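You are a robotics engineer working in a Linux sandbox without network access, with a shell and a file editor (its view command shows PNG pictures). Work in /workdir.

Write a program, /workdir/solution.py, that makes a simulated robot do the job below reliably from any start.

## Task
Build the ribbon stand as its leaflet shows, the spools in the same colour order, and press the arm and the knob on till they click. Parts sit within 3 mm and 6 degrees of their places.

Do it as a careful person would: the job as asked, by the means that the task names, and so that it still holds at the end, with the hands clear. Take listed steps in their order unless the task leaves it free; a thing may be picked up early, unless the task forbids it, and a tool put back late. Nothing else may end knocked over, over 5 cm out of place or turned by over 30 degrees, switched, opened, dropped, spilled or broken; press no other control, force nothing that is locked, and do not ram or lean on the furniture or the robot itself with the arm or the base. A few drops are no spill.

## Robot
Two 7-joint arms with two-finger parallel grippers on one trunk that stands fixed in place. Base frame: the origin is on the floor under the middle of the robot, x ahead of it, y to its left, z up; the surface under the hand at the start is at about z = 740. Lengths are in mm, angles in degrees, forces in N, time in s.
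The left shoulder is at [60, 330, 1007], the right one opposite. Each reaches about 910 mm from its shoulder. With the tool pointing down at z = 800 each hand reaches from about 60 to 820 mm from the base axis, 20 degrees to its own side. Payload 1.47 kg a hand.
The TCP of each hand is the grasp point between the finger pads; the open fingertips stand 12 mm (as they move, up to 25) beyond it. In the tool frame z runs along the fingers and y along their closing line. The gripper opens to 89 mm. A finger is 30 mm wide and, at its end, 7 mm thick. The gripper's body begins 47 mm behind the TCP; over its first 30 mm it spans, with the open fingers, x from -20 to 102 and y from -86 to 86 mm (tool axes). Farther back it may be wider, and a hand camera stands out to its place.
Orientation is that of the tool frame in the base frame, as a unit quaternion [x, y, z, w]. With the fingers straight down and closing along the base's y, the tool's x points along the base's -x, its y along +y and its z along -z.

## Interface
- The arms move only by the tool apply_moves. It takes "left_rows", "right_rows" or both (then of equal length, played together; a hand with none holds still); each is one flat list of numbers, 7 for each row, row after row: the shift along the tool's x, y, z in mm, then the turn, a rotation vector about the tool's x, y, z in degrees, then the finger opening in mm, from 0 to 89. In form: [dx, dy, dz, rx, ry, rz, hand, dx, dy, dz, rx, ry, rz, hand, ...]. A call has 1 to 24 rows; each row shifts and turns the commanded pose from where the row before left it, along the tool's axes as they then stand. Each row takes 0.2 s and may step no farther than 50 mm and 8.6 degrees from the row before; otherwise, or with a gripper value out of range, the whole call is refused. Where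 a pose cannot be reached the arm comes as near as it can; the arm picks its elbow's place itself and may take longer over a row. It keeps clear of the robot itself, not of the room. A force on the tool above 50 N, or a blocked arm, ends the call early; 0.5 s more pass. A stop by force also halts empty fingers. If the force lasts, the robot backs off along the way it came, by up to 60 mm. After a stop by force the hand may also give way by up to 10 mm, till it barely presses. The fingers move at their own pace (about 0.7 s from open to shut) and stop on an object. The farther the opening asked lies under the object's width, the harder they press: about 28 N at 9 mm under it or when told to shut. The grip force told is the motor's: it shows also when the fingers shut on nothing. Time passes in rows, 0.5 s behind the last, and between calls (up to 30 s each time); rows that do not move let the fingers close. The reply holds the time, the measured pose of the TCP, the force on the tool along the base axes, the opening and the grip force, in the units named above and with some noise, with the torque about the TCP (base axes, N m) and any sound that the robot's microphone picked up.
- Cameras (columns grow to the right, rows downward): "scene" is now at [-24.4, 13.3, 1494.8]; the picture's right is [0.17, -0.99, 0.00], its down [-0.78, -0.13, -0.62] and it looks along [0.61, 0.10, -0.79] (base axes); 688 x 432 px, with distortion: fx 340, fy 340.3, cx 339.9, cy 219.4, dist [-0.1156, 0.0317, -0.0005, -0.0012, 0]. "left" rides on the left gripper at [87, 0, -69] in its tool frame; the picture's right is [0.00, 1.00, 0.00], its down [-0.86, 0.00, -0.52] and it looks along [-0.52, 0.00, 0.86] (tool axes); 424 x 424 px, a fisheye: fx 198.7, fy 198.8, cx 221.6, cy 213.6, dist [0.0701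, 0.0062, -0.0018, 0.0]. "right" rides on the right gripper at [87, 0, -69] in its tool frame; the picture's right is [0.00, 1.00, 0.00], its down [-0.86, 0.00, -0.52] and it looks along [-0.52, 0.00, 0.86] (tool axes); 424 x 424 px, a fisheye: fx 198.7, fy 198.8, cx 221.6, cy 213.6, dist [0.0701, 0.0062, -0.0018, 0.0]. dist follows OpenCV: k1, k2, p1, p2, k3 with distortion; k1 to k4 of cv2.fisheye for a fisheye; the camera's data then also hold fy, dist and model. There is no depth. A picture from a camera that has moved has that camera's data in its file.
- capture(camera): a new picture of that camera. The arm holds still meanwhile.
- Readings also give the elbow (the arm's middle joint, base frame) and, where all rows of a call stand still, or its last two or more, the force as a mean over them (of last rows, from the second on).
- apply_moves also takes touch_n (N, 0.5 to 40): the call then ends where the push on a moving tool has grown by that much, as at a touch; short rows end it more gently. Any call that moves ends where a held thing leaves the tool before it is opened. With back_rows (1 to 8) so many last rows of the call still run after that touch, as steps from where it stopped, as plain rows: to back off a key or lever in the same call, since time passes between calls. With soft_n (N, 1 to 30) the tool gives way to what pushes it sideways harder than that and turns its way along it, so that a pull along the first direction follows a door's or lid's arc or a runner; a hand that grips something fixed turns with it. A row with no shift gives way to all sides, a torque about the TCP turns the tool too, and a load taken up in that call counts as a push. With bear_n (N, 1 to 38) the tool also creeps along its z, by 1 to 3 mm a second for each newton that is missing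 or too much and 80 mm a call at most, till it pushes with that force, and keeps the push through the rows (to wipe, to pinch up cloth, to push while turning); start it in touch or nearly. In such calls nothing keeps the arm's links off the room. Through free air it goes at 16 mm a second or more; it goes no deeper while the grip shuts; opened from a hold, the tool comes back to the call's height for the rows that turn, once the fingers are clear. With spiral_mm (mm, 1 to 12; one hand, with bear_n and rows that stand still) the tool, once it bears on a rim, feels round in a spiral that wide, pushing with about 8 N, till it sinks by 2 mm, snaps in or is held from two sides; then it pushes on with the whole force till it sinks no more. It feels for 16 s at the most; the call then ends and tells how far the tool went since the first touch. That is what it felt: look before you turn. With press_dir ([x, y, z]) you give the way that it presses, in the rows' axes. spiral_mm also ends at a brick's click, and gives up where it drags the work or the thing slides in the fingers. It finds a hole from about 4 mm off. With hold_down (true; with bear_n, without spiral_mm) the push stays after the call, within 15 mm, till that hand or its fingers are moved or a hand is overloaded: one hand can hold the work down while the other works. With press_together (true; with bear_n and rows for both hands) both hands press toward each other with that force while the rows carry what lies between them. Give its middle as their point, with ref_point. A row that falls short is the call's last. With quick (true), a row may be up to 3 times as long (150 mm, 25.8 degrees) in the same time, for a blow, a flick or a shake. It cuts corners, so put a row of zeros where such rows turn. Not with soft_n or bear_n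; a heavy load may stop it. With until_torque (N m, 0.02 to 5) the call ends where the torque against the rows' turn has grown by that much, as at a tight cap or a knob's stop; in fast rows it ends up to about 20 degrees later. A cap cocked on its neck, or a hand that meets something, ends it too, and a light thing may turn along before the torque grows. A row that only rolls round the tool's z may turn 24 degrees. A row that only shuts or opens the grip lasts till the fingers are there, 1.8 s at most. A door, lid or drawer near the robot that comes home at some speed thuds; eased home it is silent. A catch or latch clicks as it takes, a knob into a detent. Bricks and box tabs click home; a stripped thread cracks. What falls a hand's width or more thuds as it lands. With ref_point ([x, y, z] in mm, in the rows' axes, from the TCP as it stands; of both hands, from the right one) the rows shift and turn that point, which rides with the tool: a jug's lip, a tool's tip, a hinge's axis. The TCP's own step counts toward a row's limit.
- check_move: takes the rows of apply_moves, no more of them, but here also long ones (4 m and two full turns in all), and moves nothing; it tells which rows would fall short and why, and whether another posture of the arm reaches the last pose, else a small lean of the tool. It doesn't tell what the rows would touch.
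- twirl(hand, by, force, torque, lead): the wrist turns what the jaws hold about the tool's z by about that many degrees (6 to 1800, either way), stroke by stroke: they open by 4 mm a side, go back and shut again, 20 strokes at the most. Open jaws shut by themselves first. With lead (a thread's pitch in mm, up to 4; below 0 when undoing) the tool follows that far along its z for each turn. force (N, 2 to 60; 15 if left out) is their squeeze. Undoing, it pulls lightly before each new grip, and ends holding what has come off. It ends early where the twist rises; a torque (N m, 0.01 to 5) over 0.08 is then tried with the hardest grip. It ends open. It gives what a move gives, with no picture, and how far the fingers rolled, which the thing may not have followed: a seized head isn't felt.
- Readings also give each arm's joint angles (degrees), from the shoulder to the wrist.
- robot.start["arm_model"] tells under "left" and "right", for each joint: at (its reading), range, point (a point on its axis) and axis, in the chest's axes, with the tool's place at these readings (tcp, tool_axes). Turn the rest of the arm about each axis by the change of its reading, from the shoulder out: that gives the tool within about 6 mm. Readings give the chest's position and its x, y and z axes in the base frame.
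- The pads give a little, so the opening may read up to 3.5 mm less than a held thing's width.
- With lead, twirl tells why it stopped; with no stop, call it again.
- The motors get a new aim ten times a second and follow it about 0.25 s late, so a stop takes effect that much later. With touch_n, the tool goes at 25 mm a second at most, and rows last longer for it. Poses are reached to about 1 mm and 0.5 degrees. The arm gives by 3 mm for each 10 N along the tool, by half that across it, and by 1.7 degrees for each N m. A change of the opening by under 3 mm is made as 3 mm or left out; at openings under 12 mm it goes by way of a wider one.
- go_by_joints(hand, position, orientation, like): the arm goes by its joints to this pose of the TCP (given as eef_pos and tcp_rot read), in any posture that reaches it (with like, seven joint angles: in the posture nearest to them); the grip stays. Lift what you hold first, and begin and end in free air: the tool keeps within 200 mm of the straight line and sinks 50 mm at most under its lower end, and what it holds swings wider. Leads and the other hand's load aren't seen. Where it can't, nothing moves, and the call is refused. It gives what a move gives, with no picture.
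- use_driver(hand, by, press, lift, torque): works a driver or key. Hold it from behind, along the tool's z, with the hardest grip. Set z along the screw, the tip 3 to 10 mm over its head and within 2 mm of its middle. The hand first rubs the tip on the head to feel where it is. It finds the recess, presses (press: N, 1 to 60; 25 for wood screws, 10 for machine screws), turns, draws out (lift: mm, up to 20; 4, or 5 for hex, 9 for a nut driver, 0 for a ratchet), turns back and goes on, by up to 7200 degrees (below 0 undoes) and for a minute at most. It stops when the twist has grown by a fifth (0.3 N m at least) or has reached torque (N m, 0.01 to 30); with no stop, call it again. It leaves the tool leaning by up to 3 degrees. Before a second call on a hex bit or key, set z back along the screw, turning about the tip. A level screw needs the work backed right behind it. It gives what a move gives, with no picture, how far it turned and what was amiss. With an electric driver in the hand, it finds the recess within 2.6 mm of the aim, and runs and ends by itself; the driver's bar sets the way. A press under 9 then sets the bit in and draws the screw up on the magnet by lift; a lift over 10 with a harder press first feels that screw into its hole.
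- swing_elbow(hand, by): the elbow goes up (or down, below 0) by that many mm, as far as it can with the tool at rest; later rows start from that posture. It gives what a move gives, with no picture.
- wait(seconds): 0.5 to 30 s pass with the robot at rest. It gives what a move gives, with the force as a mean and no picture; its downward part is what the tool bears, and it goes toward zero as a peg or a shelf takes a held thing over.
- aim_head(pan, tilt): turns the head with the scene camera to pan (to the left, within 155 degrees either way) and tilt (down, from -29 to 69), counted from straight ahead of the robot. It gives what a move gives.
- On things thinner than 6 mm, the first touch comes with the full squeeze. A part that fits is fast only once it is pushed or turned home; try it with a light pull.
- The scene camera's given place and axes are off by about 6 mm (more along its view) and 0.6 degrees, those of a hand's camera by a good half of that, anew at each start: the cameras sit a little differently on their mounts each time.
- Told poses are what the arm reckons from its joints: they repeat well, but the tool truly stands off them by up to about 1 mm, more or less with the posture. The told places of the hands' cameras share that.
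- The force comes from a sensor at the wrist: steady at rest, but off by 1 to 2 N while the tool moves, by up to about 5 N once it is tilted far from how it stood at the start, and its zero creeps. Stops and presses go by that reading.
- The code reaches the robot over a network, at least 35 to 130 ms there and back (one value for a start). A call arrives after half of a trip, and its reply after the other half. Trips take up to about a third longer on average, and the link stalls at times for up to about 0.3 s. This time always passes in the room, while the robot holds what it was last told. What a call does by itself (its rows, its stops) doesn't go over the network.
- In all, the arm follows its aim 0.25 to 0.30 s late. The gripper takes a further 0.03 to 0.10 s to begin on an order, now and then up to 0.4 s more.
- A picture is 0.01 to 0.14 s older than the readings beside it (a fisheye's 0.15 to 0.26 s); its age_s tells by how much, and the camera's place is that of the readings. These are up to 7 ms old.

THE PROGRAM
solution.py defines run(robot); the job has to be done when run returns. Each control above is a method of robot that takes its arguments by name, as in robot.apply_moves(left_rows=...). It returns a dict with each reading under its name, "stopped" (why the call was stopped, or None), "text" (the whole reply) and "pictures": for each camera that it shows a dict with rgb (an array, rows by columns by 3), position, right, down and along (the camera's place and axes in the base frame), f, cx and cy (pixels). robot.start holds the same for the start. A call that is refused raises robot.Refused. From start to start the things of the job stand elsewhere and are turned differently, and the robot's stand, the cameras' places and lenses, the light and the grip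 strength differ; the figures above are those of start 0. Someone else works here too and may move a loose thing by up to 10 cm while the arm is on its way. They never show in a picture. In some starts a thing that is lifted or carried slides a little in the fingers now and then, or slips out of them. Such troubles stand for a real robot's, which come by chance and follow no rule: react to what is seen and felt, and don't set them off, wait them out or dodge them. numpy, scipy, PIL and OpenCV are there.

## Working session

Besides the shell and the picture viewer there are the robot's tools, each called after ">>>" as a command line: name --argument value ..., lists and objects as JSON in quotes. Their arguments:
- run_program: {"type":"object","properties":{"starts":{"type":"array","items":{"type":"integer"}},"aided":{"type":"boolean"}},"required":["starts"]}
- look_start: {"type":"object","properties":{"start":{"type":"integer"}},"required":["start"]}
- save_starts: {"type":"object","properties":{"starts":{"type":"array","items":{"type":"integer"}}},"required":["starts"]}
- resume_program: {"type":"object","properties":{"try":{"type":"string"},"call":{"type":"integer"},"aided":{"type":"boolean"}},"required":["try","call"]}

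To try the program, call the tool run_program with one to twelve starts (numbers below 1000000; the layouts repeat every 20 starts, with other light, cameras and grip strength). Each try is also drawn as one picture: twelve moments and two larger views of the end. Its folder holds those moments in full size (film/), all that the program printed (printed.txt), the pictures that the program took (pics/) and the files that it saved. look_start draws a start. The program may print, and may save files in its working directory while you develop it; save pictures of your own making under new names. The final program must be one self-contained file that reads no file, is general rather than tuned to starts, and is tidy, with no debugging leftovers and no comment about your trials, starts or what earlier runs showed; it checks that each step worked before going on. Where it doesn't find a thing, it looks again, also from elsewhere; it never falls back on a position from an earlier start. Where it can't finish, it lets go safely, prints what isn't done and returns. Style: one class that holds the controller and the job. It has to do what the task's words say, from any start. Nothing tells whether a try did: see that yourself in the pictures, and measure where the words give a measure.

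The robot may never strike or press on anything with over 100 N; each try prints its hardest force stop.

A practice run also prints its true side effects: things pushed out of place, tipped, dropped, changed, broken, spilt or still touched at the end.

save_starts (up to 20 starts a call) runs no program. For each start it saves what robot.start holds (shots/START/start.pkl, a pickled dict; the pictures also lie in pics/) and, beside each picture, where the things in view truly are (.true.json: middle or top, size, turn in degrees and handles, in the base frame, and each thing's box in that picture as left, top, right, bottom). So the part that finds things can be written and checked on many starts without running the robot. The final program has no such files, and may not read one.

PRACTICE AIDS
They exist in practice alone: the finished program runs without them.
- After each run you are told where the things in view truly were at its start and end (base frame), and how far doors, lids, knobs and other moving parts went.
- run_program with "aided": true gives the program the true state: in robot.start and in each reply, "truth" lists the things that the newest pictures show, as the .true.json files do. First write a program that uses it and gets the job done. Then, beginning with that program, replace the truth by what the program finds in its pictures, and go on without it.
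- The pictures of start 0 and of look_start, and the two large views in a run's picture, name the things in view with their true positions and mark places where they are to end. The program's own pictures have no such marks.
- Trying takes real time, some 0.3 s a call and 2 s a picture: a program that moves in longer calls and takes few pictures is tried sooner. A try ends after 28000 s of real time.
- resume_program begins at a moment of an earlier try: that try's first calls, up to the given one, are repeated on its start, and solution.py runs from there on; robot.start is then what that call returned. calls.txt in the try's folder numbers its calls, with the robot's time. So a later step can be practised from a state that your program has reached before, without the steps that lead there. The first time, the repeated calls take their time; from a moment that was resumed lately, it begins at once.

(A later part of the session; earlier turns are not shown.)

```bash
cd /workdir && cat dev/src/a_geometry.py dev/src/b_motion.py
```

```text
"""Builds the ribbon stand: upright, arm, five spools in the leaflet's order, knob.

The left hand looks, carries and fits; the right hand backs the upright against
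the pushes. Parts are found by fitting edge models to the left hand's pictures.
Lengths are in mm, angles in degrees, forces in N; poses are 4x4 matrices.
"""
from contextlib import contextmanager
from functools import lru_cache
from itertools import product
from types import SimpleNamespace as Record

import cv2
import numpy as np
from numpy.linalg import inv, norm
from scipy import ndimage
from scipy.optimize import linear_sum_assignment
from scipy.spatial import ConvexHull
from scipy.spatial.transform import Rotation

UP = np.array([0.0, 0.0, 1.0])
GAMMA = 2.2


def unit(v):
    v = np.asarray(v, float)
    return v / (norm(v, axis=-1, keepdims=True) + 1e-12)


def wrap(angle):
    return (angle + 180.0) % 360.0 - 180.0


def bearing(v):
    return np.degrees(np.arctan2(v[1], v[0]))


def between(a, b):
    """The angle between two directions."""
    return np.degrees(np.arccos(np.clip(unit(a) @ unit(b), -1, 1)))


def pose(rotation=np.eye(3), position=(0, 0, 0)):
    result = np.eye(4)
    result[:3, :3] = rotation
    result[:3, 3] = position
    return result


def shift(x, y, z):
    return pose(position=(x, y, z))


def turn(x, y, z):
    """A turn by a rotation vector."""
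    return pose(cv2.Rodrigues(np.radians([float(x), float(y), float(z)]))[0])


def turn_of(frame):
    return Rotation.from_matrix(frame[:3, :3]).as_rotvec(degrees=True)


def apply(frame, points):
    return np.asarray(points, float) @ frame[:3, :3].T + frame[:3, 3]


def apply_each(frames, points):
    frames = np.asarray(frames)
    return points @ frames[:, :3, :3].transpose(0, 2, 1) + frames[:, None, :3, 3]


def apart(a, b):
    """The distance and the angle between two poses."""
    return norm(b[:3, 3] - a[:3, 3]), norm(turn_of(inv(a) @ b))


def blend(a, b, share):
    """The pose that lies a share of the way from one to another."""
    return shift(*(share * (b - a)[:3, 3])) @ a @ turn(*(share * turn_of(inv(a) @ b)))


def tool_pose(point, heading, tilt, at=(0, 0, 0)):
    """The tool with its own point `at` on `point` and its closing line level.

    The camera's side faces `heading`; a positive tilt raises the camera.
    """
    (a, c), (b, s) = np.cos(np.radians([heading, tilt])), np.sin(np.radians([heading, tilt]))
    rotation = np.array([[a * c, b, a * s], [b * c, -a, b * s], [s, 0, -c]])
    return pose(rotation, np.asarray(point, float) - rotation @ np.asarray(at, float))


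def tool_angles(tool):
    """Heading and tilt of a tool pose."""
    heading = bearing(tool[:3, 1]) + 90
    ahead = turn(0, 0, heading)[:3, 0]
    return wrap(heading), np.degrees(np.arctan2(tool[:3, 2] @ ahead, -tool[2, 2]))


def improve(misses, x, weight, spreads):
    """One robust least-squares step for unknowns that are expected within 1 of zero."""
    miss = misses(x)
    slope = np.column_stack([(misses(x + 0.01 * axis) - miss) / 0.01 for axis in np.eye(len(x))])
    step = np.zeros(len(x))
    for spread in spreads:
        trust = weight / (1 + ((miss + slope @ step) / spread) ** 2) ** 1.5
        step = -np.linalg.solve(slope.T @ (trust[:, None] * slope) + np.eye(len(x)), slope.T @ (trust * miss) + x)
    return x + step


def ring(radius, z, count=48):
    angles = np.linspace(0, 2 * np.pi, count, endpoint=False)
    return np.column_stack([radius * np.cos(angles), radius * np.sin(angles), np.full(count, float(z))])


def lathe(*profile):
    """Corners of a round body, from (radius, z) pairs."""
    return np.vstack([ring(radius, z) for radius, z in profile])


def lattice(xs, ys, zs):
    return np.stack(np.meshgrid(xs, ys, zs, indexing="ij"), -1).reshape(-1, 3).astype(float)


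def rectangle(x0, x1, y0, y1, z):
    return np.array([[x0, y0, z], [x1, y0, z], [x1, y1, z], [x0, y1, z]], float)


def skin(bodies, spacing):
    """Points about a spacing apart over the faces of convex bodies, corners first."""
    weights = lattice(range(13), range(13), [0]) / 12
    weights[:, 2] = 1 - weights.sum(1)
    faces = [(weights[weights[:, 2] >= 0] @ body[ConvexHull(body).simplices]).reshape(-1, 3) for body in bodies]
    points = np.vstack([np.empty((0, 3)), *bodies, *faces])
    return points[np.unique((points / spacing).round(), axis=0, return_index=True)[1]]


def model(bodies, outlines=(), spacing=2.5):
    """Edge samples of convex bodies and of (polygon, normal) outlines on their faces."""
    edges, solids = [], []
    for corners in bodies:
        hull = ConvexHull(corners)
        normals = hull.equations[:, :3]
        solids.append(np.unique(hull.equations.round(5), axis=0))
        for face, neighbours in enumerate(hull.neighbors):
            for k, other in enumerate(neighbours):
                cosine = normals[face] @ normals[other]
                if face < other and cosine < 0.99999:
                    a, b = corners[np.delete(hull.simplices[face], k)]
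                    edges.append((a, b, normals[face], normals[other], cosine < 0.5))
    for polygon, normal in outlines:
        edges += [(a, b, normal, normal, True) for a, b in zip(polygon, np.roll(polygon, 1, 0))]
    rows = []
    for a, b, first, second, sharp in edges:
        count = max(1, round(norm(b - a) / spacing))
        rows += [np.r_[a + (b - a) * (k + 0.5) / count, (b - a) / count, first, second, sharp] for k in range(count)]
    rows = np.array(rows)
    return Record(points=rows[:, :3], steps=rows[:, 3:6], first=rows[:, 6:9], second=rows[:, 9:12],
                  sharp=rows[:, 12] > 0, solids=solids, bodies=bodies, outlines=outlines,
                  skin=skin(bodies, 18), middle=(rows[:, :3].min(0) + rows[:, :3].max(0)) / 2)


def joined(*placed):
    """One model from (model, pose) pairs."""
    return model([apply(frame, body) for part, frame in placed for body in part.bodies],
                 [(apply(frame, polygon), frame[:3, :3] @ normal)
                  for part, frame in placed for polygon, normal in part.outlines])


def behind(solids, eye, points):
    """Which points the convex solids hide from the eye."""
    hidden = np.zeros(len(points), bool)
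    for planes in solids:
        start = planes[:, :3] @ eye + planes[:, 3] + 0.25
        rate = (points - eye) @ planes[:, :3].T + 1e-12
        crossing = -start / rate
        entry = np.where(rate < 0, crossing, 0).max(1)
        hidden |= np.maximum(entry, 0) < np.minimum(np.where(rate > 0, crossing, 1).min(1), 1)
    return hidden


def fingertip(opening):
    """How far the fingertips stand beyond the TCP."""
    return np.sqrt(55.0 ** 2 - (opening / 2 - 9.0) ** 2) - 30.0


def finger_bodies(opening):
    """Corners of both pads and their links, in the tool frame."""
    tip, half = fingertip(opening), opening / 2
    pad = np.vstack([lattice((-15, 15), (half, half + 7.5), [tip]),
                     lattice((-15, 15), (half, half + 10), [tip - 40]),
                     lattice((-9, 9), [half + 22], [tip - 48])])
    link = np.vstack([lattice((-13, 13), (half + 3, half + 27), [tip - 42]),
                      lattice((-19, 19), (half + 3, half + 42), [tip - 68]),
                      lattice((-19, 19), (14, 56), [-85])])
    return [body * [1, side, 1] for body in (pad, link) for side in (1, -1)]


def hand_bodies(opening):
    """Corners of the fingers, the gripper's body, the camera and the last link, in the tool frame."""
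    return [*finger_bodies(opening),
            np.vstack([lattice((-20, 20), (-54, 54), [-47]), lattice((-38, 38), (-50, 50), (-115, -150))]),
            np.vstack([lattice((68, 104), (-22, 22), (-58, -100)), lattice((38, 80), (-22, 22), [-150])]),
            lathe((46, -150), (46, -285))[::6]]


@lru_cache(None)
def hand_skin(opening):
    bodies = hand_bodies(opening)
    return np.vstack([skin(bodies[:2], 14), skin(bodies[2:4], 22), skin(bodies[4:], 32)])


WRIST = 72 * unit(lattice((-1, 0, 1), (-1, 0, 1), (-1, 0)))

# The plinth's x runs from the socket to the far end. The other parts share the
# axes of the finished stand: z along the arm, x up; their seats lie on that axis.
HUES = {"red": 25, "yellow": 79, "green": 138, "blue": 242, "purple": 305}
HUE_LIMITS = (-15, 52, 110, 205, 272, 340)
SPOOL = model([lathe((28, 0), (28, 20))],
              [(ring(radius, z), side * UP) for radius in (7.6, 15.9) for z, side in ((0, -1), (20, 1))])
PARTS = ("plinth", "upright", *HUES, "arm", "knob")
HOLE = model([], [(ring(6.3, 0), UP)])
MODELS = {
    "plinth": model([np.vstack([lathe((6, 0), (6, 28))[::3] + corner for corner in rectangle(-89, 89, -39, 39, 0)])],
                    [(rectangle(-76.5, -53.5, -22.5, 22.5, 28), UP)], spacing=3.5),
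    "upright": model([np.vstack([lathe((22, -22), (22, 0)), lattice([-88], (-22, 22), (-22, 0))])], HOLE.outlines),
    "arm": model([lathe((5, -16), (6, -15), (6, 0)), lathe((10, 0), (10, 5)),
                  lathe((6, 5), (6, 110)), lathe((4, 110), (4, 119.2), (3.3, 120))]),
    "knob": model([lathe((13, 0), (13, 15), (11, 17.5), (6, 19.4), (1, 20))]),
    "rest": model([lattice((-50, 50), (-20, 20), (0, 4))]
                  + [lattice((x - 4, x + 4), (y - 3, y + 3), (4, 21)) for x in (-42, 42) for y in (-10, 10)]),
    **{colour: SPOOL for colour in HUES},
}
UPRIGHT_ON_PLINTH = pose([[0, 0, 1], [0, -1, 0], [1, 0, 0]], (-54, 0, 96))
LEANING = shift(-78, 0, -11) @ turn(0, -2, 0) @ shift(78, 0, 11)
ARM_ON_REST = pose([[0, 0, 1], [0, -1, 0], [1, 0, 0]], (-58, 0, 20))
SOCKET, TENON, COLLAR, SHOULDER, TIP, KNOB = 20.0, 16.0, 5.0, 110.0, 120.0, 20.0
FIRST_SPOOL, SPOOL_PITCH, SPOOL_SAG = 5.5, 20.5, 1.0
ARM_WITH_REST = joined((MODELS["arm"], np.eye(4)), (MODELS["rest"], inv(ARM_ON_REST)))

# The ways in which a loose part can lie on the table, the usual one first.
ON_SIDE = pose(ARM_ON_REST[:3, :3])
LYING = {
    "plinth": [np.eye(4)],
    "upright": [shift(33, 0, 22), shift(11, 0, 88) @ ON_SIDE, shift(33, -11, 22) @ turn(90, 0, 0)],
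    "arm": [ARM_ON_REST, shift(-52, 0, 10.2) @ turn(0, 2.2, 0) @ ON_SIDE],
    "knob": [np.eye(4), shift(-9, 0, 13) @ ON_SIDE, shift(0, 0, 20) @ turn(180, 0, 0)],
    **{colour: [np.eye(4), shift(-10, 0, 28) @ ON_SIDE, shift(-6, 0, 16) @ turn(0, 35, 0)] for colour in HUES},
}
LEVEL = 0.99
# Points at which a part shows its colour, with its range of hue, least saturation and highest log brightness.
PATCHES = {
    "plinth": (lattice(range(-35, 85, 15), (-25, 0, 25), [22]), (0, 360), 0.0, -0.05),
    "upright": (lattice(range(-58, -15, 8), (-10, 0, 10), [-8]), (30, 95), 0.1, 0.5),
    "arm": (lattice([0], [0], range(10, 105, 5)), (30, 95), 0.1, 0.5),
    "knob": (np.vstack([ring(3, 10, 6), ring(7, 10, 12)]), (-20, 85), 0.1, -0.3),
    **{colour: (ring(22, 17, 24), HUE_LIMITS[k:k + 2], 0.1, 0.5) for k, colour in enumerate(HUES)},
}
GRIP_POINTS = {"plinth": (-85.75, 0, 23), "upright": (-36, 0, -11), "arm": (0, 0, 56), "knob": (0, 0, 9),
               **{colour: (0, 0, 10) for colour in HUES}}
ON_TABLE, TUMBLED = (5, 5, 0.1, 0.1, 0.1, 5), (5, 5, 6, 15, 15, 5)

# The leaflet's frame lies on its foot line under the "from above" panel, x toward its back.
LEAFLET_LEAN, LEAFLET_LEFT, LEAFLET_TOP = 27.0, 338.0, 268.0
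PANEL_ON_LEAFLET = turn(0, LEAFLET_LEAN, 0) @ pose([[0, 0, -1], [-1, 0, 0], [0, 1, 0]], (0, 0, 48))
STRIPES = -27.8 + 14.8 * np.arange(5)
PANEL = model([], [(rectangle(-68, 68, -33, 33, 0), UP), (rectangle(-35, 39, -20, 20, 0), UP)])

# The map of heights: its corner, cell size and cell count, and the gaps that it tells apart.
MAP_CORNER, MAP_CELL, MAP_SIZE = np.array([60.0, -630.0]), 3.0, (320, 480)
GAPS = (3, 6, 12, 18, 30)
CLUTTER_HEIGHT, CHAIR_HEIGHT = 66.0, 185.0

SIDES = {"left": 1, "right": -1}
LOOKOUTS = [tool_pose(point, 0, 25) for point in ((440, 370, 1030), (440, 170, 1030), (420, 0, 1030))]
HOMES = {"left": LOOKOUTS[0], "right": tool_pose((380, -400, 1050), 100, 0)}
HOVER, BRACE_OPENING = 70.0, 18.0
EASY = 4.5
BLOCKED, GRIP_PUSH, FIRM_PUSH = 8.0, 12.0, 43.0
TRIALS = [(0, 0), (0, 0), (-1.5, 0), (1.5, 0), (0, 1.5), (0, -1.5), (-3, 0), (3, 0)]
ATTEMPTS = 16


class RibbonStand:
    """The controller and the job. A step that goes wrong raises RuntimeError."""

    def __init__(self, robot):
        self.robot = robot
        self.state = robot.start
        self.hand = "left"
        self.opening = {hand: 89.0 for hand in SIDES}
        self.aim = {hand: self.tool(hand) for hand in SIDES}
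        self.shoulder = {hand: np.add(robot.start["chest position"], robot.start["arm_model"][hand]["point"][0])
                         for hand in SIDES}
        self.told_mount = {hand: inv(self.tool(hand)) @ self.camera_pose(robot.start["pictures"][hand])
                           for hand in SIDES}
        self.mount = dict(self.told_mount)
        self.table = 740.0
        self.cells = lattice(*(MAP_CORNER[k] + MAP_CELL * np.arange(MAP_SIZE[k]) for k in (0, 1)), [self.table])
        self.surroundings = np.full(MAP_SIZE, CHAIR_HEIGHT, np.float32)
        self.bare = np.zeros(MAP_SIZE, bool)
        self.leaflet = None
        self.parts = {}
        self.order = []
        self.steps = []
        self.done = []
        self.held = None
        self.holder = "left"
        self.in_hand = None
        self.held_width = 0.0
        self.picked_at = None
        self.allowance = 0.0
        self.braced = False
        self.clicked = False

    # ------------------------------------------------------------------ moving

    @contextmanager
    def using(self, hand):
        """Makes a hand the one that moves and looks."""
        before, self.hand = self.hand, hand
        try:
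            yield
        finally:
            self.hand = before

    def tool(self, hand=None):
        hand = hand or self.hand
        return pose(Rotation.from_quat(self.state[f"{hand}_tcp_rot"]).as_matrix(), self.state[f"{hand}_eef_pos"])

    def width(self):
        return self.state[f"{self.hand}_width"]

    def joints(self):
        return self.state[f"{self.hand}_joint angles"]

    def force(self):
        return np.array(self.state.get(f"{self.hand}_mean force", self.state[f"{self.hand}_ft_force"]))

    def rows(self, hand, path):
        steps = inv([self.aim[hand], *path[:-1]]) @ np.array(path)
        return [float(value) for step in steps for value in (*step[:3, 3], *turn_of(step), self.opening[hand])]

    def take_in(self, reply, halted=()):
        """Adopts a reply's readings; the aims of halted hands are where these now stand."""
        self.state = reply
        self.aim.update({hand: self.tool(hand) for hand in halted})
        self.clicked |= "snap" in str(reply.get("heard"))
        if self.held and reply[f"{self.holder}_width"] < 0.7 * self.held_width:
            name, self.held = self.held, None
            del self.parts[name]
            raise RuntimeError(f"the {name} slipped out of the fingers")

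    def play(self, paths, **options):
        """Moves the hands through their lists of poses; tells whether they got to the end."""
        for first in range(0, max(map(len, paths.values())), 24):
            pieces = {hand: path[first:first + 24] for hand, path in paths.items()}
            reply = self.robot.apply_moves(**{f"{hand}_rows": self.rows(hand, piece) for hand, piece in pieces.items()},
                                           **options)
            self.aim.update({hand: piece[-1] for hand, piece in pieces.items()})
            self.take_in(reply, paths if reply["stopped"] else ())
            if reply["stopped"]:
                return False
        return True

    def pause(self):
        self.take_in(self.robot.wait(seconds=0.5))

    def grip(self, opening):
        if opening != self.opening[self.hand]:
            self.opening[self.hand] = opening
            self.play({self.hand: [self.aim[self.hand]]})

    def slide(self, goal, step=20.0, **options):
        """Moves the hand in a straight line; tells whether nothing stopped it."""
        start = self.aim[self.hand]
        distance, angle = apart(start, goal)
        count = int(max(distance / step, angle / 6)) + 1
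        return self.play({self.hand: [blend(start, goal, (k + 1) / count) for k in range(count)]}, **options)

    def approach(self, goal, touch):
        """Moves the held part to a tool pose unless it touches; a mere jolt in the fingers does not count."""
        return any(self.slide(goal, touch_n=touch) for _ in range(2))

    def advance(self, way, **options):
        return self.slide(shift(*way) @ self.aim[self.hand], **options)

    def settle(self, goal):
        """Brings the hand in free air exactly onto a nearby pose, and corrects its reckoned aim by the readings."""
        at_rest = self.force()
        for _ in range(4):
            if not self.slide(goal, step=12.0) or norm(self.force() - at_rest) > BLOCKED:
                raise RuntimeError(f"the {self.hand} hand met something")
            distance, angle = apart(self.tool(), goal)
            self.aim[self.hand] = blend(goal, self.tool(), 1.0 if distance > 1.6 or angle > 0.7 else 0.3)
            if distance < 0.8 and angle < 0.3:
                break

    def travel(self, goal):
        """Moves the hand to a pose by the best way that keeps clear of all known things."""
        path = next(filter(self.reachable, self.routes(goal)[:10]), None)
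        if path is None:
            raise RuntimeError(f"the {self.hand} hand found no way to {goal[:3, 3].round()}")
        for piece in np.array_split(path, len(path) // 8 + 1):
            self.raise_elbow()
            if not self.play({self.hand: piece}):
                raise RuntimeError(f"the {self.hand} hand met something on its way")
        distance, angle = apart(self.tool(), goal)
        if distance > 12 or angle > 5:
            raise RuntimeError(f"the {self.hand} hand fell short of {goal[:3, 3].round()}")
        self.settle(goal)

    def raise_elbow(self):
        """Swings an elbow that has sunk to the side back up, away from the furniture."""
        if abs(np.prod(np.sin(np.radians(self.joints()[1:3])))) > 0.5:
            self.take_in(self.robot.swing_elbow(hand=self.hand, by=150.0), [self.hand])

    def reachable(self, path):
        picks = np.unique(np.linspace(0, len(path) - 1, 24).round().astype(int))
        reply = self.robot.check_move(**{f"{self.hand}_rows": self.rows(self.hand, np.array(path)[picks])})
        return not any("would fall short" in key for key in reply)

    def go_home(self):
        """Lifts the hand and brings its arm into an easy posture above the table."""
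        self.advance(UP * max(0.0, self.table + 170 - self.tool()[2, 3]), touch_n=12.0)
        try:
            self.travel(HOMES[self.hand])
        except RuntimeError:
            home = tool_pose((430, 330 * SIDES[self.hand], 1130), 0, 0)
            self.advance((home[:3, 3] - self.tool()[:3, 3]) * [0.3, 0.3, 1])
            self.take_in(self.robot.go_by_joints(
                hand=self.hand, position=home[:3, 3].tolist(), like=[0, -20, 0, 110, 0, 90, 0],
                orientation=Rotation.from_matrix(home[:3, :3]).as_quat().tolist()), [self.hand])

    # ------------------------------------------------------------------ planning

    @staticmethod
    def cell_of(points):
        index = ((np.asarray(points)[..., :2] - MAP_CORNER) / MAP_CELL + 0.5).astype(np.int32)
        return np.clip(index[..., 0], 0, MAP_SIZE[0] - 1), np.clip(index[..., 1], 0, MAP_SIZE[1] - 1)

    @staticmethod
    def widen(image, radius):
        size = 2 * round(radius / MAP_CELL) + 1
        return cv2.dilate(image.astype(np.float32), cv2.getStructuringElement(cv2.MORPH_ELLIPSE, (size, size)))

    def footprint(self, points):
        corners = cv2.convexHull(np.column_stack(self.cell_of(points)[::-1]))
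        return cv2.fillConvexPoly(np.zeros(MAP_SIZE, np.uint8), corners, 1) > 0

    def obstacles(self, *ignore):
        """Maps of the heights over the table that the hand must clear, widened by each of the gaps."""
        heights = self.surroundings.copy()
        bodies = [apply(frame, body) for name, frame in self.parts.items() if name not in (*ignore, self.held)
                  for body in MODELS[name].bodies]
        if self.hand == "left" and self.braced:
            bodies += [apply(self.tool("right"), body) for body in hand_bodies(self.opening["right"])]
        for body in bodies:
            heights = np.maximum(heights, self.footprint(body) * (body[:, 2].max() - self.table))
        heights[heights <= 0] = -99
        return np.stack([self.widen(heights, gap) for gap in (0, *GAPS)], -1)

    def strain(self, tools):
        """How awkward tool poses are for the arm with its elbow up, and where its wrist then is."""
        def angle(a, b, about):
            return np.abs(np.degrees(np.arctan2((np.cross(a, b) * about).sum(1), (a * b).sum(1))))

        x, z = tools[:, :3, 0], tools[:, :3, 2]
        flange = tools[:, :3, 3] - 247 * z - self.shoulder[self.hand]
        offset = unit(flange * [1, 1, 0])
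        for _ in range(8):
            wrist = flange - 76 * offset
            span, out = norm(wrist, axis=1), unit(wrist * [1, 1, 0])
            fold = np.arccos(np.clip((span ** 2 + 351 ** 2 - 298 ** 2) / (2 * span * 351), -1, 1))
            pitch = (np.arcsin(wrist[:, 2] / span) - fold - np.radians(12.75))[:, None]
            forearm = out * np.cos(pitch) + UP * np.sin(pitch)
            hinge = unit(np.cross(forearm, z))
            offset = unit(offset + np.cross(z, hinge))
        loads = np.maximum(0, [(span - 560) / 80, (250 - norm(wrist[:, :2], axis=1)) / 100,
                               (angle(np.cross(UP, out), hinge, forearm) - 70) / 65,
                               (45 - angle(forearm, z, hinge)) / 27, (angle(x, offset, z) - 115) / 55])
        return (loads ** 2).sum(0) + 100 * (loads > 1).any(0), wrist + self.shoulder[self.hand]

    def hand_points(self):
        """Points all over the hand and what it holds, in the tool frame."""
        points = hand_skin(round(self.width()))
        return np.vstack([points, apply(self.in_hand, MODELS[self.held].skin)]) if self.held else points

    def gap(self, points, maps):
        """For each set of points, its least distance from the obstacles; below 0 where it hits one."""
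        height = points[..., 2] - self.table
        over = height[..., None] - maps[self.cell_of(points)]
        return np.where(height.min(-1) < 0.5, -1, np.maximum(over, (-1, 0.5, *GAPS[:-1])).min((-1, -2)).clip(max=30))

    def rate(self, tools, points, maps):
        """The strain of tool poses and the gaps that they leave."""
        strain, wrists = self.strain(np.asarray(tools))
        return strain, np.minimum(self.gap(apply_each(tools, points), maps), self.gap(wrists[:, None] + WRIST, maps))

    def cost(self, tools, points, maps):
        """Below 100 for tool poses that can be taken; the lower, the easier and roomier."""
        strain, gap = self.rate(tools, points, maps)
        return strain + np.where(gap > 0, 8 / (np.abs(gap) + 1), 100)

    def courses(self, first, last):
        """Lists of stops (x, y, z, heading, tilt): straight, over the top, and low with the tilt left to the end."""
        yield np.array([first, last])
        easy = self.shoulder[self.hand][:2] * [1, 0.7] + [400, 0]
        for rise, pull, lean in product((0, 40, 90, 150, 220), (0, 0.4, 0.8), (1, 0)):
            stops = np.array([first, first, last, last])
            stops[1:3, 2] = max(first[2], last[2]) + rise
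            stops[1:3, :2] += pull * (easy - stops[1:3, :2])
            stops[1:3, 4] *= lean
            yield stops
        for rise, back, share in product((0, 20) if self.held else (), (20, 70, 120, 180), (0, 0.2, 0.4)):
            stops = np.array([first, first, last, last])
            stops[1:3, 2] = first[2] + rise
            stops[2, :2] -= back * np.sign(last[4]) * turn(0, 0, last[3])[:2, 0]
            stops[1:3, 4] = first[4] + share * (last[4] - first[4])
            yield stops

    def hazard(self, path, maps):
        """How badly the held part would fall along a path: from high up, on edge and rolling, or onto other things."""
        middles = path[:, :3] @ self.in_hand @ [*MODELS[self.held].middle, 1]
        tipped = norm(np.cross(path[1:, 2, :3], path[0, 2, :3]), axis=1)
        sideways = np.abs((np.diff(middles, axis=0) * path[1:, :3, 1]).sum(1))
        falls = (middles[1:, 2] - self.table) / 100 * (0.3 + tipped * (1 + sideways / 8))
        return 0.15 * falls.sum() + 0.1 * (maps[self.cell_of(middles)][:, -2] > 0).sum()

    def routes(self, goal):
        """Clear ways from the hand's pose to a goal, the best first."""
        start, points, maps = self.aim[self.hand], self.hand_points(), self.obstacles()
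        first, last = (np.r_[tool[:3, 3], tool_angles(tool)] for tool in (start, goal))
        spin, stride = wrap(last[3] - first[3]), 20 if self.held else 30
        found = []
        for winding in (spin, spin - np.copysign(360, spin)):
            last[3] = first[3] + winding
            for stops in self.courses(first, last):
                pace = np.cumsum([0, *norm(np.diff(stops, axis=0) / [stride, stride, stride, 6.5, 6.5], axis=1)])
                marks = np.linspace(0, pace[-1], int(pace[-1]) + 2)
                states = np.column_stack([np.interp(marks, pace, column) for column in stops.T])
                path = np.array([start, *(tool_pose(s[:3], s[3], s[4]) for s in states), goal])
                if not self.unwound(path):
                    continue
                strain, gap = self.rate(path, points, maps)
                wanted = np.minimum(18, np.minimum(gap[0] + 4 * marks, gap[-1] + 4 * marks[::-1]))
                tight, leaving = np.maximum(wanted - gap[1:-1], 0).max(), np.cumprod(strain >= 100).sum()
                if (gap[2:-1] > 0).all() and (strain[min(leaving, 12):] < 100).all():
                    if len(stops) == 2 and pace[-1] < 8 and not tight and strain.max() < strain[[0, -1]].max() + 0.2:
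                        return [path]
                    found.append((pace[-1] / 25 + strain[leaving:].max(initial=0) + tight / 3
                                  + (self.hazard(path, maps) if self.held else 0), path))
        return [path for _, path in sorted(found, key=lambda entry: entry[0])]

    def unwound(self, path):
        """Whether a path keeps the hand's roll away from the last joint's stops."""
        out = path[:, :3, 3] - self.shoulder[self.hand]
        roll = np.degrees(np.unwrap(np.arctan2(path[:, 1, 1], path[:, 0, 1]) - np.arctan2(out[:, 1], out[:, 0]))) + 90
        roll += 360 * round((self.joints()[6] * SIDES[self.hand] - roll[0]) / 360)
        return abs(roll[-1]) < 180
```

```bash
cd /workdir && cat dev/src/c_vision.py dev/src/d_finding.py
```

```text
    # ------------------------------------------------------------------ pictures

    @staticmethod
    def camera_pose(picture):
        axes = np.column_stack([picture["right"], picture["down"], picture["along"]])
        return pose(Rotation.from_matrix(axes).as_matrix(), picture["position"])

    def make_view(self, picture):
        rgb = np.asarray(picture["rgb"], np.float32)
        fingers = [ConvexHull(body).equations - [0, 0, 0, 0.2] for body in finger_bodies(self.width() + 0.5)]
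        smooth, light = (cv2.GaussianBlur(image, (0, 0), 0.6) for image in (rgb, rgb ** GAMMA))
        return Record(rgb=rgb, smooth=smooth, light=light, lens=picture, fingers=fingers, hand=self.hand,
                      tool=self.camera_pose(picture) @ inv(self.told_mount[self.hand]),
                      held=self.held, in_hand=self.in_hand)

    def look(self, place=None):
        """A picture by the hand at rest, from a tool pose if one is given."""
        if place is not None:
            self.travel(place)
        self.pause()
        return self.make_view(self.robot.capture(camera=self.hand)["pictures"][self.hand])

    def camera(self, view):
        return view.tool @ self.mount[view.hand]

    @staticmethod
    def pixels(lens, points):
        """Fisheye projection of points given in the camera's frame."""
        radius = np.hypot(points[..., 0], points[..., 1]) + 1e-9
        angle = np.arctan2(radius, points[..., 2])
        scale = angle * np.polyval([*np.asarray(lens["dist"])[::-1], 1], np.minimum(angle, 1.5) ** 2) / radius
        return np.stack([lens["f"] * scale * points[..., 0] + lens["cx"],
                         lens["fy"] * scale * points[..., 1] + lens["cy"]], -1)

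    def project(self, view, points):
        return self.pixels(view.lens, apply(inv(self.camera(view)), points))

    @staticmethod
    def sample(image, pixels):
        flat = pixels.reshape(-1, 2).astype(np.float32)
        rows = np.resize(flat, (len(flat) // 1024 + 1, 1024, 2))
        values = cv2.remap(image, rows, None, cv2.INTER_LINEAR, borderMode=cv2.BORDER_REPLICATE)
        return values.reshape(-1, 3)[:len(flat)].reshape(*pixels.shape[:-1], 3)

    def in_sight(self, view, points, blockers=()):
        """Which points show in the picture past the hand and the (solids, pose) blockers."""
        camera = self.camera(view)
        rays = unit(apply(inv(camera), points))
        seen = (rays[:, 2] > 0.55) & (rays[:, 1] < 0.6 * rays[:, 2])
        pixels = self.pixels(view.lens, rays)
        seen &= (pixels > 2).all(1) & (pixels < np.array(view.rgb.shape[1::-1]) - 3).all(1)
        for solids, frame in [(view.fingers, view.tool), *blockers]:
            local = inv(frame)
            seen[seen] = ~behind(solids, apply(local, camera[:3, 3]), apply(local, points[seen]))
        return seen

    def colours(self, view, points):
        """Colours at those of the points that are in sight."""
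        return self.sample(view.smooth, self.project(view, points[self.in_sight(view, points)]))

    def table_white(self, view, centre, radii):
        """The colour of the bare table around a place."""
        colours = self.colours(view, np.vstack([ring(r, self.table) for r in radii]) + [centre[0], centre[1], 0])
        if len(colours) < 8:
            return np.full(3, 170.0)
        return np.median(colours[colours.min(1) >= np.percentile(colours.min(1), 55)], 0) + 1

    @staticmethod
    def tint(colours, white):
        """Hue, saturation and log brightness of colours, relative to a white."""
        red, green, blue = np.moveaxis(np.log(colours / white + 0.05), -1, 0)
        a, b = red - green, (red + green) / 2 - blue
        return np.degrees(np.arctan2(b, a)), np.hypot(a, b), (red + green + blue) / 3

    # ------------------------------------------------------------------ edge fitting

    def match_edges(self, view, shape, frame, reach, blockers):
        """For the visible edge samples of a shape, the picture's edges within `reach` pixels."""
        eye = apply(inv(frame), self.camera(view)[:3, 3])
        rays = unit(eye - shape.points)
        first, second = (rays * shape.first).sum(1), (rays * shape.second).sum(1)
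        index = np.flatnonzero((first * second < 0) | (shape.sharp & (np.minimum(first, second) > 0.2)))
        index = index[self.in_sight(view, apply(frame, shape.points[index]), [(shape.solids, frame), *blockers])]
        points = shape.points[index]
        pixels = self.project(view, apply(frame, points))
        along = self.project(view, apply(frame, points + shape.steps[index])) - pixels
        length = np.minimum(norm(along, axis=1), 4.0)
        along = unit(along)
        across = along[:, ::-1] * [1, -1]
        offsets = np.arange(-reach - 2, reach + 2.01, 0.5)
        line = pixels[:, None] + offsets[:, None] * across[:, None]
        light = sum(self.sample(view.light, line + k * along[:, None]) for k in (-1, 0, 1)) / 3
        shade = light ** (1 / GAMMA)
        slope, true_slope = (norm(change + 1.5 * (change - change.mean(2, keepdims=True)), axis=2)
                             for change in (2 * np.gradient(profile, axis=1) for profile in (shade, light)))
        peak = (slope >= np.roll(slope, 1, 1)) & (slope > np.roll(slope, -1, 1)) & (np.abs(offsets) <= reach)
        contrast = slope / (shade.mean(2) + 40)
        strength = peak * contrast ** 2 / (contrast ** 2 + 0.085 ** 2)
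        rows = np.arange(len(index))
        best = (strength * contrast ** 0.25 * np.exp(-0.8 * (offsets / reach) ** 2)).argmax(1)
        top = best + np.argmax([true_slope[rows, best + k] for k in range(-2, 3)], 0) - 2
        before, middle, after = (true_slope[rows, top + k] for k in (-1, 0, 1))
        bend = np.minimum(before - 2 * middle + after, -1e-3)
        distance = offsets[top] + np.clip(0.25 * (before - after) / bend, -0.3, 0.3)
        return Record(points=points, targets=pixels + distance[:, None] * across, across=across,
                      distance=distance, length=length, strength=strength[rows, best])

    def fit(self, views, shape, guess, slack, reaches=(6, 4, 3, 2, 2), pivot=None, in_hand=False, blockers=()):
        """Fits a shape's pose to the pictures; gives the pose and the share of its edges that show.

        `slack` is how far the guess may be off: three shifts and three turns about
        the pivot, in the base's axes or, for a held part, the tool's.
        """
        centre = apply(guess, shape.points.mean(0)) if pivot is None else np.asarray(pivot, float)
        slack = np.asarray(slack, float)

        def placed(x):
            return shift(*(centre + x[:3] * slack[:3])) @ turn(*(x[3:] * slack[3:])) @ shift(*-centre) @ guess

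        def in_room(view, x):
            return view.tool @ placed(x) if in_hand else placed(x)

        def matched(x, reach):
            return [self.match_edges(view, shape, in_room(view, x), reach, [*blockers] + (
                [(MODELS[view.held].solids, view.tool @ view.in_hand)] if view.held and not in_hand else []))
                for view in views]

        def misses(x):
            return np.concatenate([((self.project(view, apply(in_room(view, x), m.points)) - m.targets)
                                    * m.across).sum(1) for view, m in zip(views, matches)])

        x = np.zeros(6)
        for reach in reaches:
            matches = matched(x, reach)
            weight = np.concatenate([m.length * m.strength for m in matches])
            if weight.sum() < 10:
                return guess, 0.0
            x = improve(misses, x, 0.3 * weight, reach / np.array([1, 2, 3, 4, 4]))
        matches = matched(x, 2)
        shown = sum((m.length * m.strength * np.exp(-0.5 * m.distance ** 2)).sum() for m in matches)
        return placed(x), shown / (sum(m.length.sum() for m in matches) + 5)

    def edge_map(self, view, xs, ys, z):
        """Edges of the picture laid on a level plane, as their doubled direction."""
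        points = lattice(xs, ys, [z])
        pixels = self.project(view, points).reshape(len(xs), len(ys), 2)
        image = cv2.GaussianBlur(np.log(self.sample(view.smooth, pixels) + 30), (0, 0), 0.7)
        image += 1.5 * (image - image.mean(2, keepdims=True))
        dx, dy = np.gradient(image, axis=(0, 1))
        doubled = ((dx + 1j * dy) ** 2).sum(2) / ((dx ** 2 + dy ** 2).sum(2) + 0.07 ** 2)
        seen = self.in_sight(view, points) & (self.leaflet_height(points) <= 0)
        return (doubled * seen.reshape(doubled.shape)).astype(np.complex64)

    def sweep(self, view, shape, lying, centre, radius, headings):
        """The poses on the table at which a shape's top view best fits the picture, each with its score."""
        points, steps = apply(lying, shape.points), shape.steps @ lying[:3, :3].T
        rays = unit(apply(inv(lying), [0, 0, 2000]) - shape.points)
        first, second = (rays * shape.first).sum(1), (rays * shape.second).sum(1)
        use = (first * second < 0) | (shape.sharp & (np.minimum(first, second) > 0.2))
        use &= ~behind(shape.solids, apply(inv(lying), [0, 0, 2000]), shape.points)
        run = np.cumsum(norm(steps[:, :2], axis=1) * use)
        index = np.searchsorted(run, (np.arange(70) + 0.5) / 70 * run[-1])
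        spots = points[index, 0] + 1j * points[index, 1]
        normals = -np.exp(2j * np.arctan2(steps[index, 1], steps[index, 0]))
        levels = 4 * np.round(points[index, 2] / 4 + 0.01)
        cell, size = 2.0, int(radius) + 1
        border = int(np.abs(spots).max() / cell) + 2
        span = (np.arange(size + 2 * border) - border - (size - 1) / 2) * cell
        maps = {z: self.edge_map(view, centre[0] + span, centre[1] + span, self.table + z) for z in set(levels)}
        scores = np.zeros((len(headings), size, size), np.float32)
        for score, heading in zip(scores, headings):
            spin = np.exp(1j * np.radians(heading))
            for spot, normal, z in zip(spots * spin / cell, normals * spin ** 2, levels):
                i, j = border + round(spot.real), border + round(spot.imag)
                score += (maps[z][i:i + size, j:j + size] * np.complex64(normal.conjugate())).real / len(spots)
        peaks = np.argwhere((scores == ndimage.maximum_filter(scores, (7, 7, 7), mode="wrap")) & (scores > 0.15))
        peaks = sorted(peaks, key=lambda peak: -scores[tuple(peak)])[:40]
        return [(scores[k, i, j], shift(centre[0] + span[border + i], centre[1] + span[border + j], self.table)
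                 @ turn(0, 0, headings[k]) @ lying) for k, i, j in peaks]

    # ------------------------------------------------------------------ finding things

    def leaflet_height(self, points):
        """How high the leaflets stand over the table at these places; below 0 beside them."""
        if self.leaflet is None:
            return np.full(len(points), -1.0)
        x, y, _ = apply(inv(self.leaflet), points).T
        x = x + np.clip(-0.1 * (y + 60), 0, 30)
        return np.where(y < LEAFLET_LEFT, np.minimum(x / np.tan(np.radians(LEAFLET_LEAN)), LEAFLET_TOP), -1.0)

    def calibrate(self, views, names):
        """Refines the camera's place on the hand from parts seen in several attitudes."""
        starts = [shift(0, 0, -self.table) @ self.parts[name] for name in names]
        slack = np.r_[4, 4, 4, 0.4, 0.4, 0.4, 0.2, np.full(3 * len(names), 10.0)]
        table = self.table

        def adopt(x):
            x = x * slack
            self.mount[self.hand] = self.told_mount[self.hand] @ shift(*x[:3]) @ turn(*x[3:6])
            self.table = table + x[6]
            for name, start, (dx, dy, spin) in zip(names, starts, x[7:].reshape(-1, 3)):
                self.parts[name] = shift(dx, dy, self.table) @ start @ turn(0, 0, spin * (name not in HUES))

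        def misses(x):
            adopt(x)
            return np.concatenate([((self.project(view, apply(self.parts[name], m.points)) - m.targets)
                                    * m.across).sum(1) for view, name, m in matches])

        matches = []
        for view, name in product(views, names):
            frame, support = self.fit([view], MODELS[name], self.parts[name], [6, 6, 5, 0.3, 0.3, 2], (9, 6, 4, 3, 2))
            if support > 0.6:
                matches.append((view, name, self.match_edges(view, MODELS[name], frame, 2, [])))
        x = np.zeros(len(slack))
        for _ in range(3):
            x = improve(misses, x, 0.05 * np.concatenate([m.length * m.strength for *_, m in matches]), (8, 2, 1, 0.6))
        adopt(x)

    def read_leaflet(self, views):
        """Finds the leaflet by its "from above" panel and reads the spools' order off it."""
        places = lattice(np.arange(450, 950, 5), np.arange(-250, 300, 3), [self.table])
        stripes = apply(PANEL_ON_LEAFLET, lattice(STRIPES, (-10, 0, 10), [0]))
        border = apply(PANEL_ON_LEAFLET, lattice((-50, -15, 20, 55), (-26, 26), [0]))
        paper = apply(PANEL_ON_LEAFLET, np.vstack([lattice((-76, 76), (-20, 20), [0]), lattice((25, 55), [42], [0])]))

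        def reading(view, feet):
            def at(points):
                return self.sample(view.smooth, self.project(view, feet[:, None] + points))

            white = np.median(at(paper), 1, keepdims=True) + 1
            hue, saturation, _ = self.tint(at(stripes).reshape(-1, 5, 3, 3).mean(2), white)
            match = np.exp(-(wrap(hue[..., None] - list(HUES.values())) / 40) ** 2)
            dark = (self.tint(at(border), white)[2] < -0.5).mean(1) * self.in_sight(view, feet + stripes[7])
            return match * (np.minimum(saturation / 0.2, 1) * dark[:, None])[..., None]

        foot = places[sum(reading(view, places).max(1).prod(1) for view in views).argmax()]
        match = sum(reading(view, foot[None])[0] for view in views)
        slots, colours = linear_sum_assignment(-match)
        panel, support = self.fit(views, PANEL, shift(*foot) @ PANEL_ON_LEAFLET, (8, 8, 0.1, 0.1, 0.1, 4))
        if support < 0.4 or match[slots, colours].min() < 0.25:
            raise RuntimeError("the leaflet cannot be read")
        self.leaflet = panel @ inv(PANEL_ON_LEAFLET)
        self.order = [list(HUES)[k] for k in colours]

    def likeness(self, name, views, frame):
        """The share of a part's patch that shows the part's colour."""
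        patch, (low, high), palest, brightest = PATCHES[name]
        patch = apply(frame, patch)
        verdicts = []
        for view in views:
            hue, saturation, light = self.tint(self.colours(view, patch),
                                               self.table_white(view, patch.mean(0), (36, 50, 70, 100)))
            verdicts += [*(((hue - low) % 360 < high - low) & (saturation > palest) & (light < brightest))]
        return sum(verdicts) / (len(verdicts) + 2)

    def middle(self, name, frame=None):
        return apply(self.parts[name] if frame is None else frame, MODELS[name].middle)

    def taken(self, name, frame):
        """Whether another known part is where this one would be."""
        point = self.middle(name, frame)
        return any((planes @ inv(place) @ [*point, 1]).max() < 5 for other, place in self.parts.items()
                   if other != name and (name, other) != ("arm", "rest") for planes in MODELS[other].solids)

    def shape(self, name, frame):
        """The model of a part together with what goes with it: its rest, or all that is built."""
        if name == "arm" and self.on_rest(frame):
            return ARM_WITH_REST
        return self.assembly(self.done) if name in self.done else MODELS[name]

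    def guesses(self, name, views, ways, centre=None, radius=260):
        """Rough poses of a part that lies in one of these ways; without a centre, all across the table."""
        found = []
        for lying, view in product(ways, views):
            around = (self.leaflet[0, 3] - 140, view.tool[1, 3]) if centre is None else centre
            headings = [0] if name in (*HUES, "knob") and abs(lying[2, 2]) > LEVEL else range(0, 360, 5)
            shape = self.shape(name, shift(0, 0, self.table) @ lying)
            found += [(score * (self.likeness(name, views, frame) - 0.4), frame)
                      for score, frame in self.sweep(view, shape, lying, around, radius, headings)
                      if not self.taken(name, frame)]
        return [frame for score, frame in sorted(found, key=lambda entry: -entry[0])[:8 * len(views)] if score > 0]

    def best_fit(self, name, views, guesses, slacks=(ON_TABLE,), least=0.4):
        """The pose near the guesses that the pictures bear out best, or None; a later slack must do clearly better."""
        best = None
        for (k, slack), guess in product(enumerate(slacks), guesses):
            frame, support = self.fit(views, self.shape(name, guess), guess, slack,
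                                      blockers=self.blockers(self.done if name in self.done else []))
            support = support * min(1, 0.3 + self.likeness(name, views, frame)) - 0.06 * k
            if support > least:
                best, least = frame, support
        return best

    def on_rest(self, arm):
        rest = arm @ inv(ARM_ON_REST)
        return abs(rest[2, 3] - self.table) < 3 and rest[2, 2] > LEVEL

    def turn_over(self, name):
        """Records that a part faces the other way."""
        self.parts[name] = self.parts[name] @ shift(0, 0, 2 * MODELS[name].middle[2]) @ turn(180, 0, 0)

    def note(self, name, frame):
        """Records where a part is; an arm that lies on its rest also tells where that is."""
        if frame is None:
            raise RuntimeError(f"the {name} is not in sight")
        self.parts[name] = frame
        if name in HUES and frame[2, 2] < 0:
            self.turn_over(name)
        if name == "arm" and self.on_rest(frame):
            self.parts["rest"] = frame @ inv(ARM_ON_REST)

    def map_table(self, views):
        """Maps the bare table, and the heights of the leaflets, the clutter and the chair at the corner."""
        bare = np.zeros(MAP_SIZE, bool)
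        leaflets = self.leaflet_height(self.cells).reshape(MAP_SIZE)
        for view in views:
            image = self.sample(view.smooth, self.project(view, self.cells)).reshape(*MAP_SIZE, 3)
            hue, saturation, light = self.tint(image, self.table_white(view, self.middle("upright"), (70, 110, 150)))
            plain = np.hypot(*np.gradient(cv2.GaussianBlur(light, (0, 0), 0.8))) < 0.055
            plain &= (light > -1.0) & ((saturation < 0.2) | (np.abs(wrap(hue - 235)) < 40) & (saturation < 0.5))
            bare |= plain & self.in_sight(view, self.cells).reshape(MAP_SIZE) & (leaflets <= 0)
        x, y = self.cells[:, :2].T.reshape(2, *MAP_SIZE)
        near = x < self.leaflet[0, 3]
        labels = ndimage.label(ndimage.binary_opening(bare & near, iterations=2))[0]
        known = self.widen(sum(self.footprint(apply(frame, np.vstack(MODELS[name].bodies)))
                               for name, frame in self.parts.items()), 18) > 0
        top = self.footprint(self.cells[labels.ravel() == 1 + np.bincount(labels[known], minlength=2)[1:].argmax()])
        front = np.median(np.where(top, x, np.inf).min(0)[top.any(0)]) - 3
        left = np.median(np.where(top, y, -np.inf).max(1)[top.any(1)]) + 3
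        top = (x > front + 9) & (y < left - 9) & (y > y[top].min()) & (self.widen(leaflets, 9) <= 0)
        clutter = ndimage.binary_opening(top & near & ~bare & ~known, iterations=3)
        chair = (x < front - 55) & (y > left - 120)
        self.bare = top & ~clutter & near
        self.surroundings = np.maximum.reduce(
            [leaflets, CLUTTER_HEIGHT * clutter, CHAIR_HEIGHT * chair]).astype(np.float32)

    def vantage(self, point, heading, tilt, distance):
        """An easy tool pose near this attitude from which the camera sees a point past what the hand holds."""
        options = list(product(range(-60, 61, 15), (-10, 0, 10), (0, 40, 90)))
        sight = unit([0, -0.45 if self.held else -0.1, 1])
        tools = [tool_pose(point, heading + a, tilt + b, apply(self.mount[self.hand], sight * (distance + c)))
                 for a, b, c in options]
        costs = self.cost(tools, self.hand_points(), self.obstacles())
        return tools[np.argmin(costs + (np.abs(options) / [60, 30, 150]).sum(1))]

    @staticmethod
    def lookouts(again):
        """Tool poses that overlook the table, different and more of them when it is done again."""
        places = LOOKOUTS + [tool_pose((400, y, 1030), -60, 10) for y in (100, 330) if again]
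        return [shift(60 * (again % 3), -40 * (again % 2), 15 * (again % 4)) @ place for place in places]

    def close_views(self, point):
        """Pictures of a place in three quite different attitudes."""
        return [self.look(self.vantage(point, heading * SIDES[self.hand], tilt, 210))
                for heading, tilt in ((80, 35), (60, -5), (-100, 45))]

    def survey(self, again):
        """Reads the leaflet, finds the parts, calibrates the camera and maps the table."""
        with self.using("right"):
            self.travel(HOMES["right"])
        self.parts, self.mount = {}, dict(self.told_mount)
        views = [self.look(place) for place in self.lookouts(again)]
        self.read_leaflet(views[:3])
        for name in PARTS:
            self.note(name, self.best_fit(name, views, self.guesses(name, views, LYING[name][:1])))
        self.map_table(views)
        views += self.close_views(np.mean([self.middle(name) for name in ("upright", *HUES)], 0))
        self.calibrate(views, ["plinth", "upright", *HUES])
        for name in ("arm", "knob"):
            self.note(name, self.best_fit(name, views, [self.parts[name]], least=0.3))
        self.read_leaflet(views[:3])
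        self.map_table(views)

    def recover(self, name, views):
        """Looks for a part that has fallen or been moved: on the table, on other things or leaning on them."""
        flat = LYING[name][name == "arm"]
        ways, slacks = [*LYING[name], shift(0, 0, 20) @ flat, shift(0, 0, 28) @ flat], (ON_TABLE, TUMBLED)
        frame = self.best_fit(name, views, self.guesses(name, views, ways), slacks, 0.3)
        if frame is not None:
            views = self.close_views(self.middle(name, frame))
            frame = self.best_fit(name, views, [frame, *self.guesses(name, views, ways, self.middle(name, frame), 30)],
                                  slacks)
        if frame is not None:
            self.note(name, frame)

    def find_hole(self):
        """Looks which face of the loose upright has the hole."""
        if self.parts["upright"][:3, 2] @ (self.shoulder["left"] + 900 * UP - self.middle("upright")) < 0:
            self.turn_over("upright")
        frame = self.parts["upright"]
        heading, tilt = (0, 25) if frame[2, 2] > 0.7 else (bearing(-frame[:3, 2]), 65)
        view = self.look(self.vantage(frame[:3, 3], heading, tilt, 160))
        if self.fit([view], HOLE, frame, (1, 1, 1, 0.1, 0.1, 0.1), (3, 2, 2))[1] < 0.35:
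            self.turn_over("upright")
```

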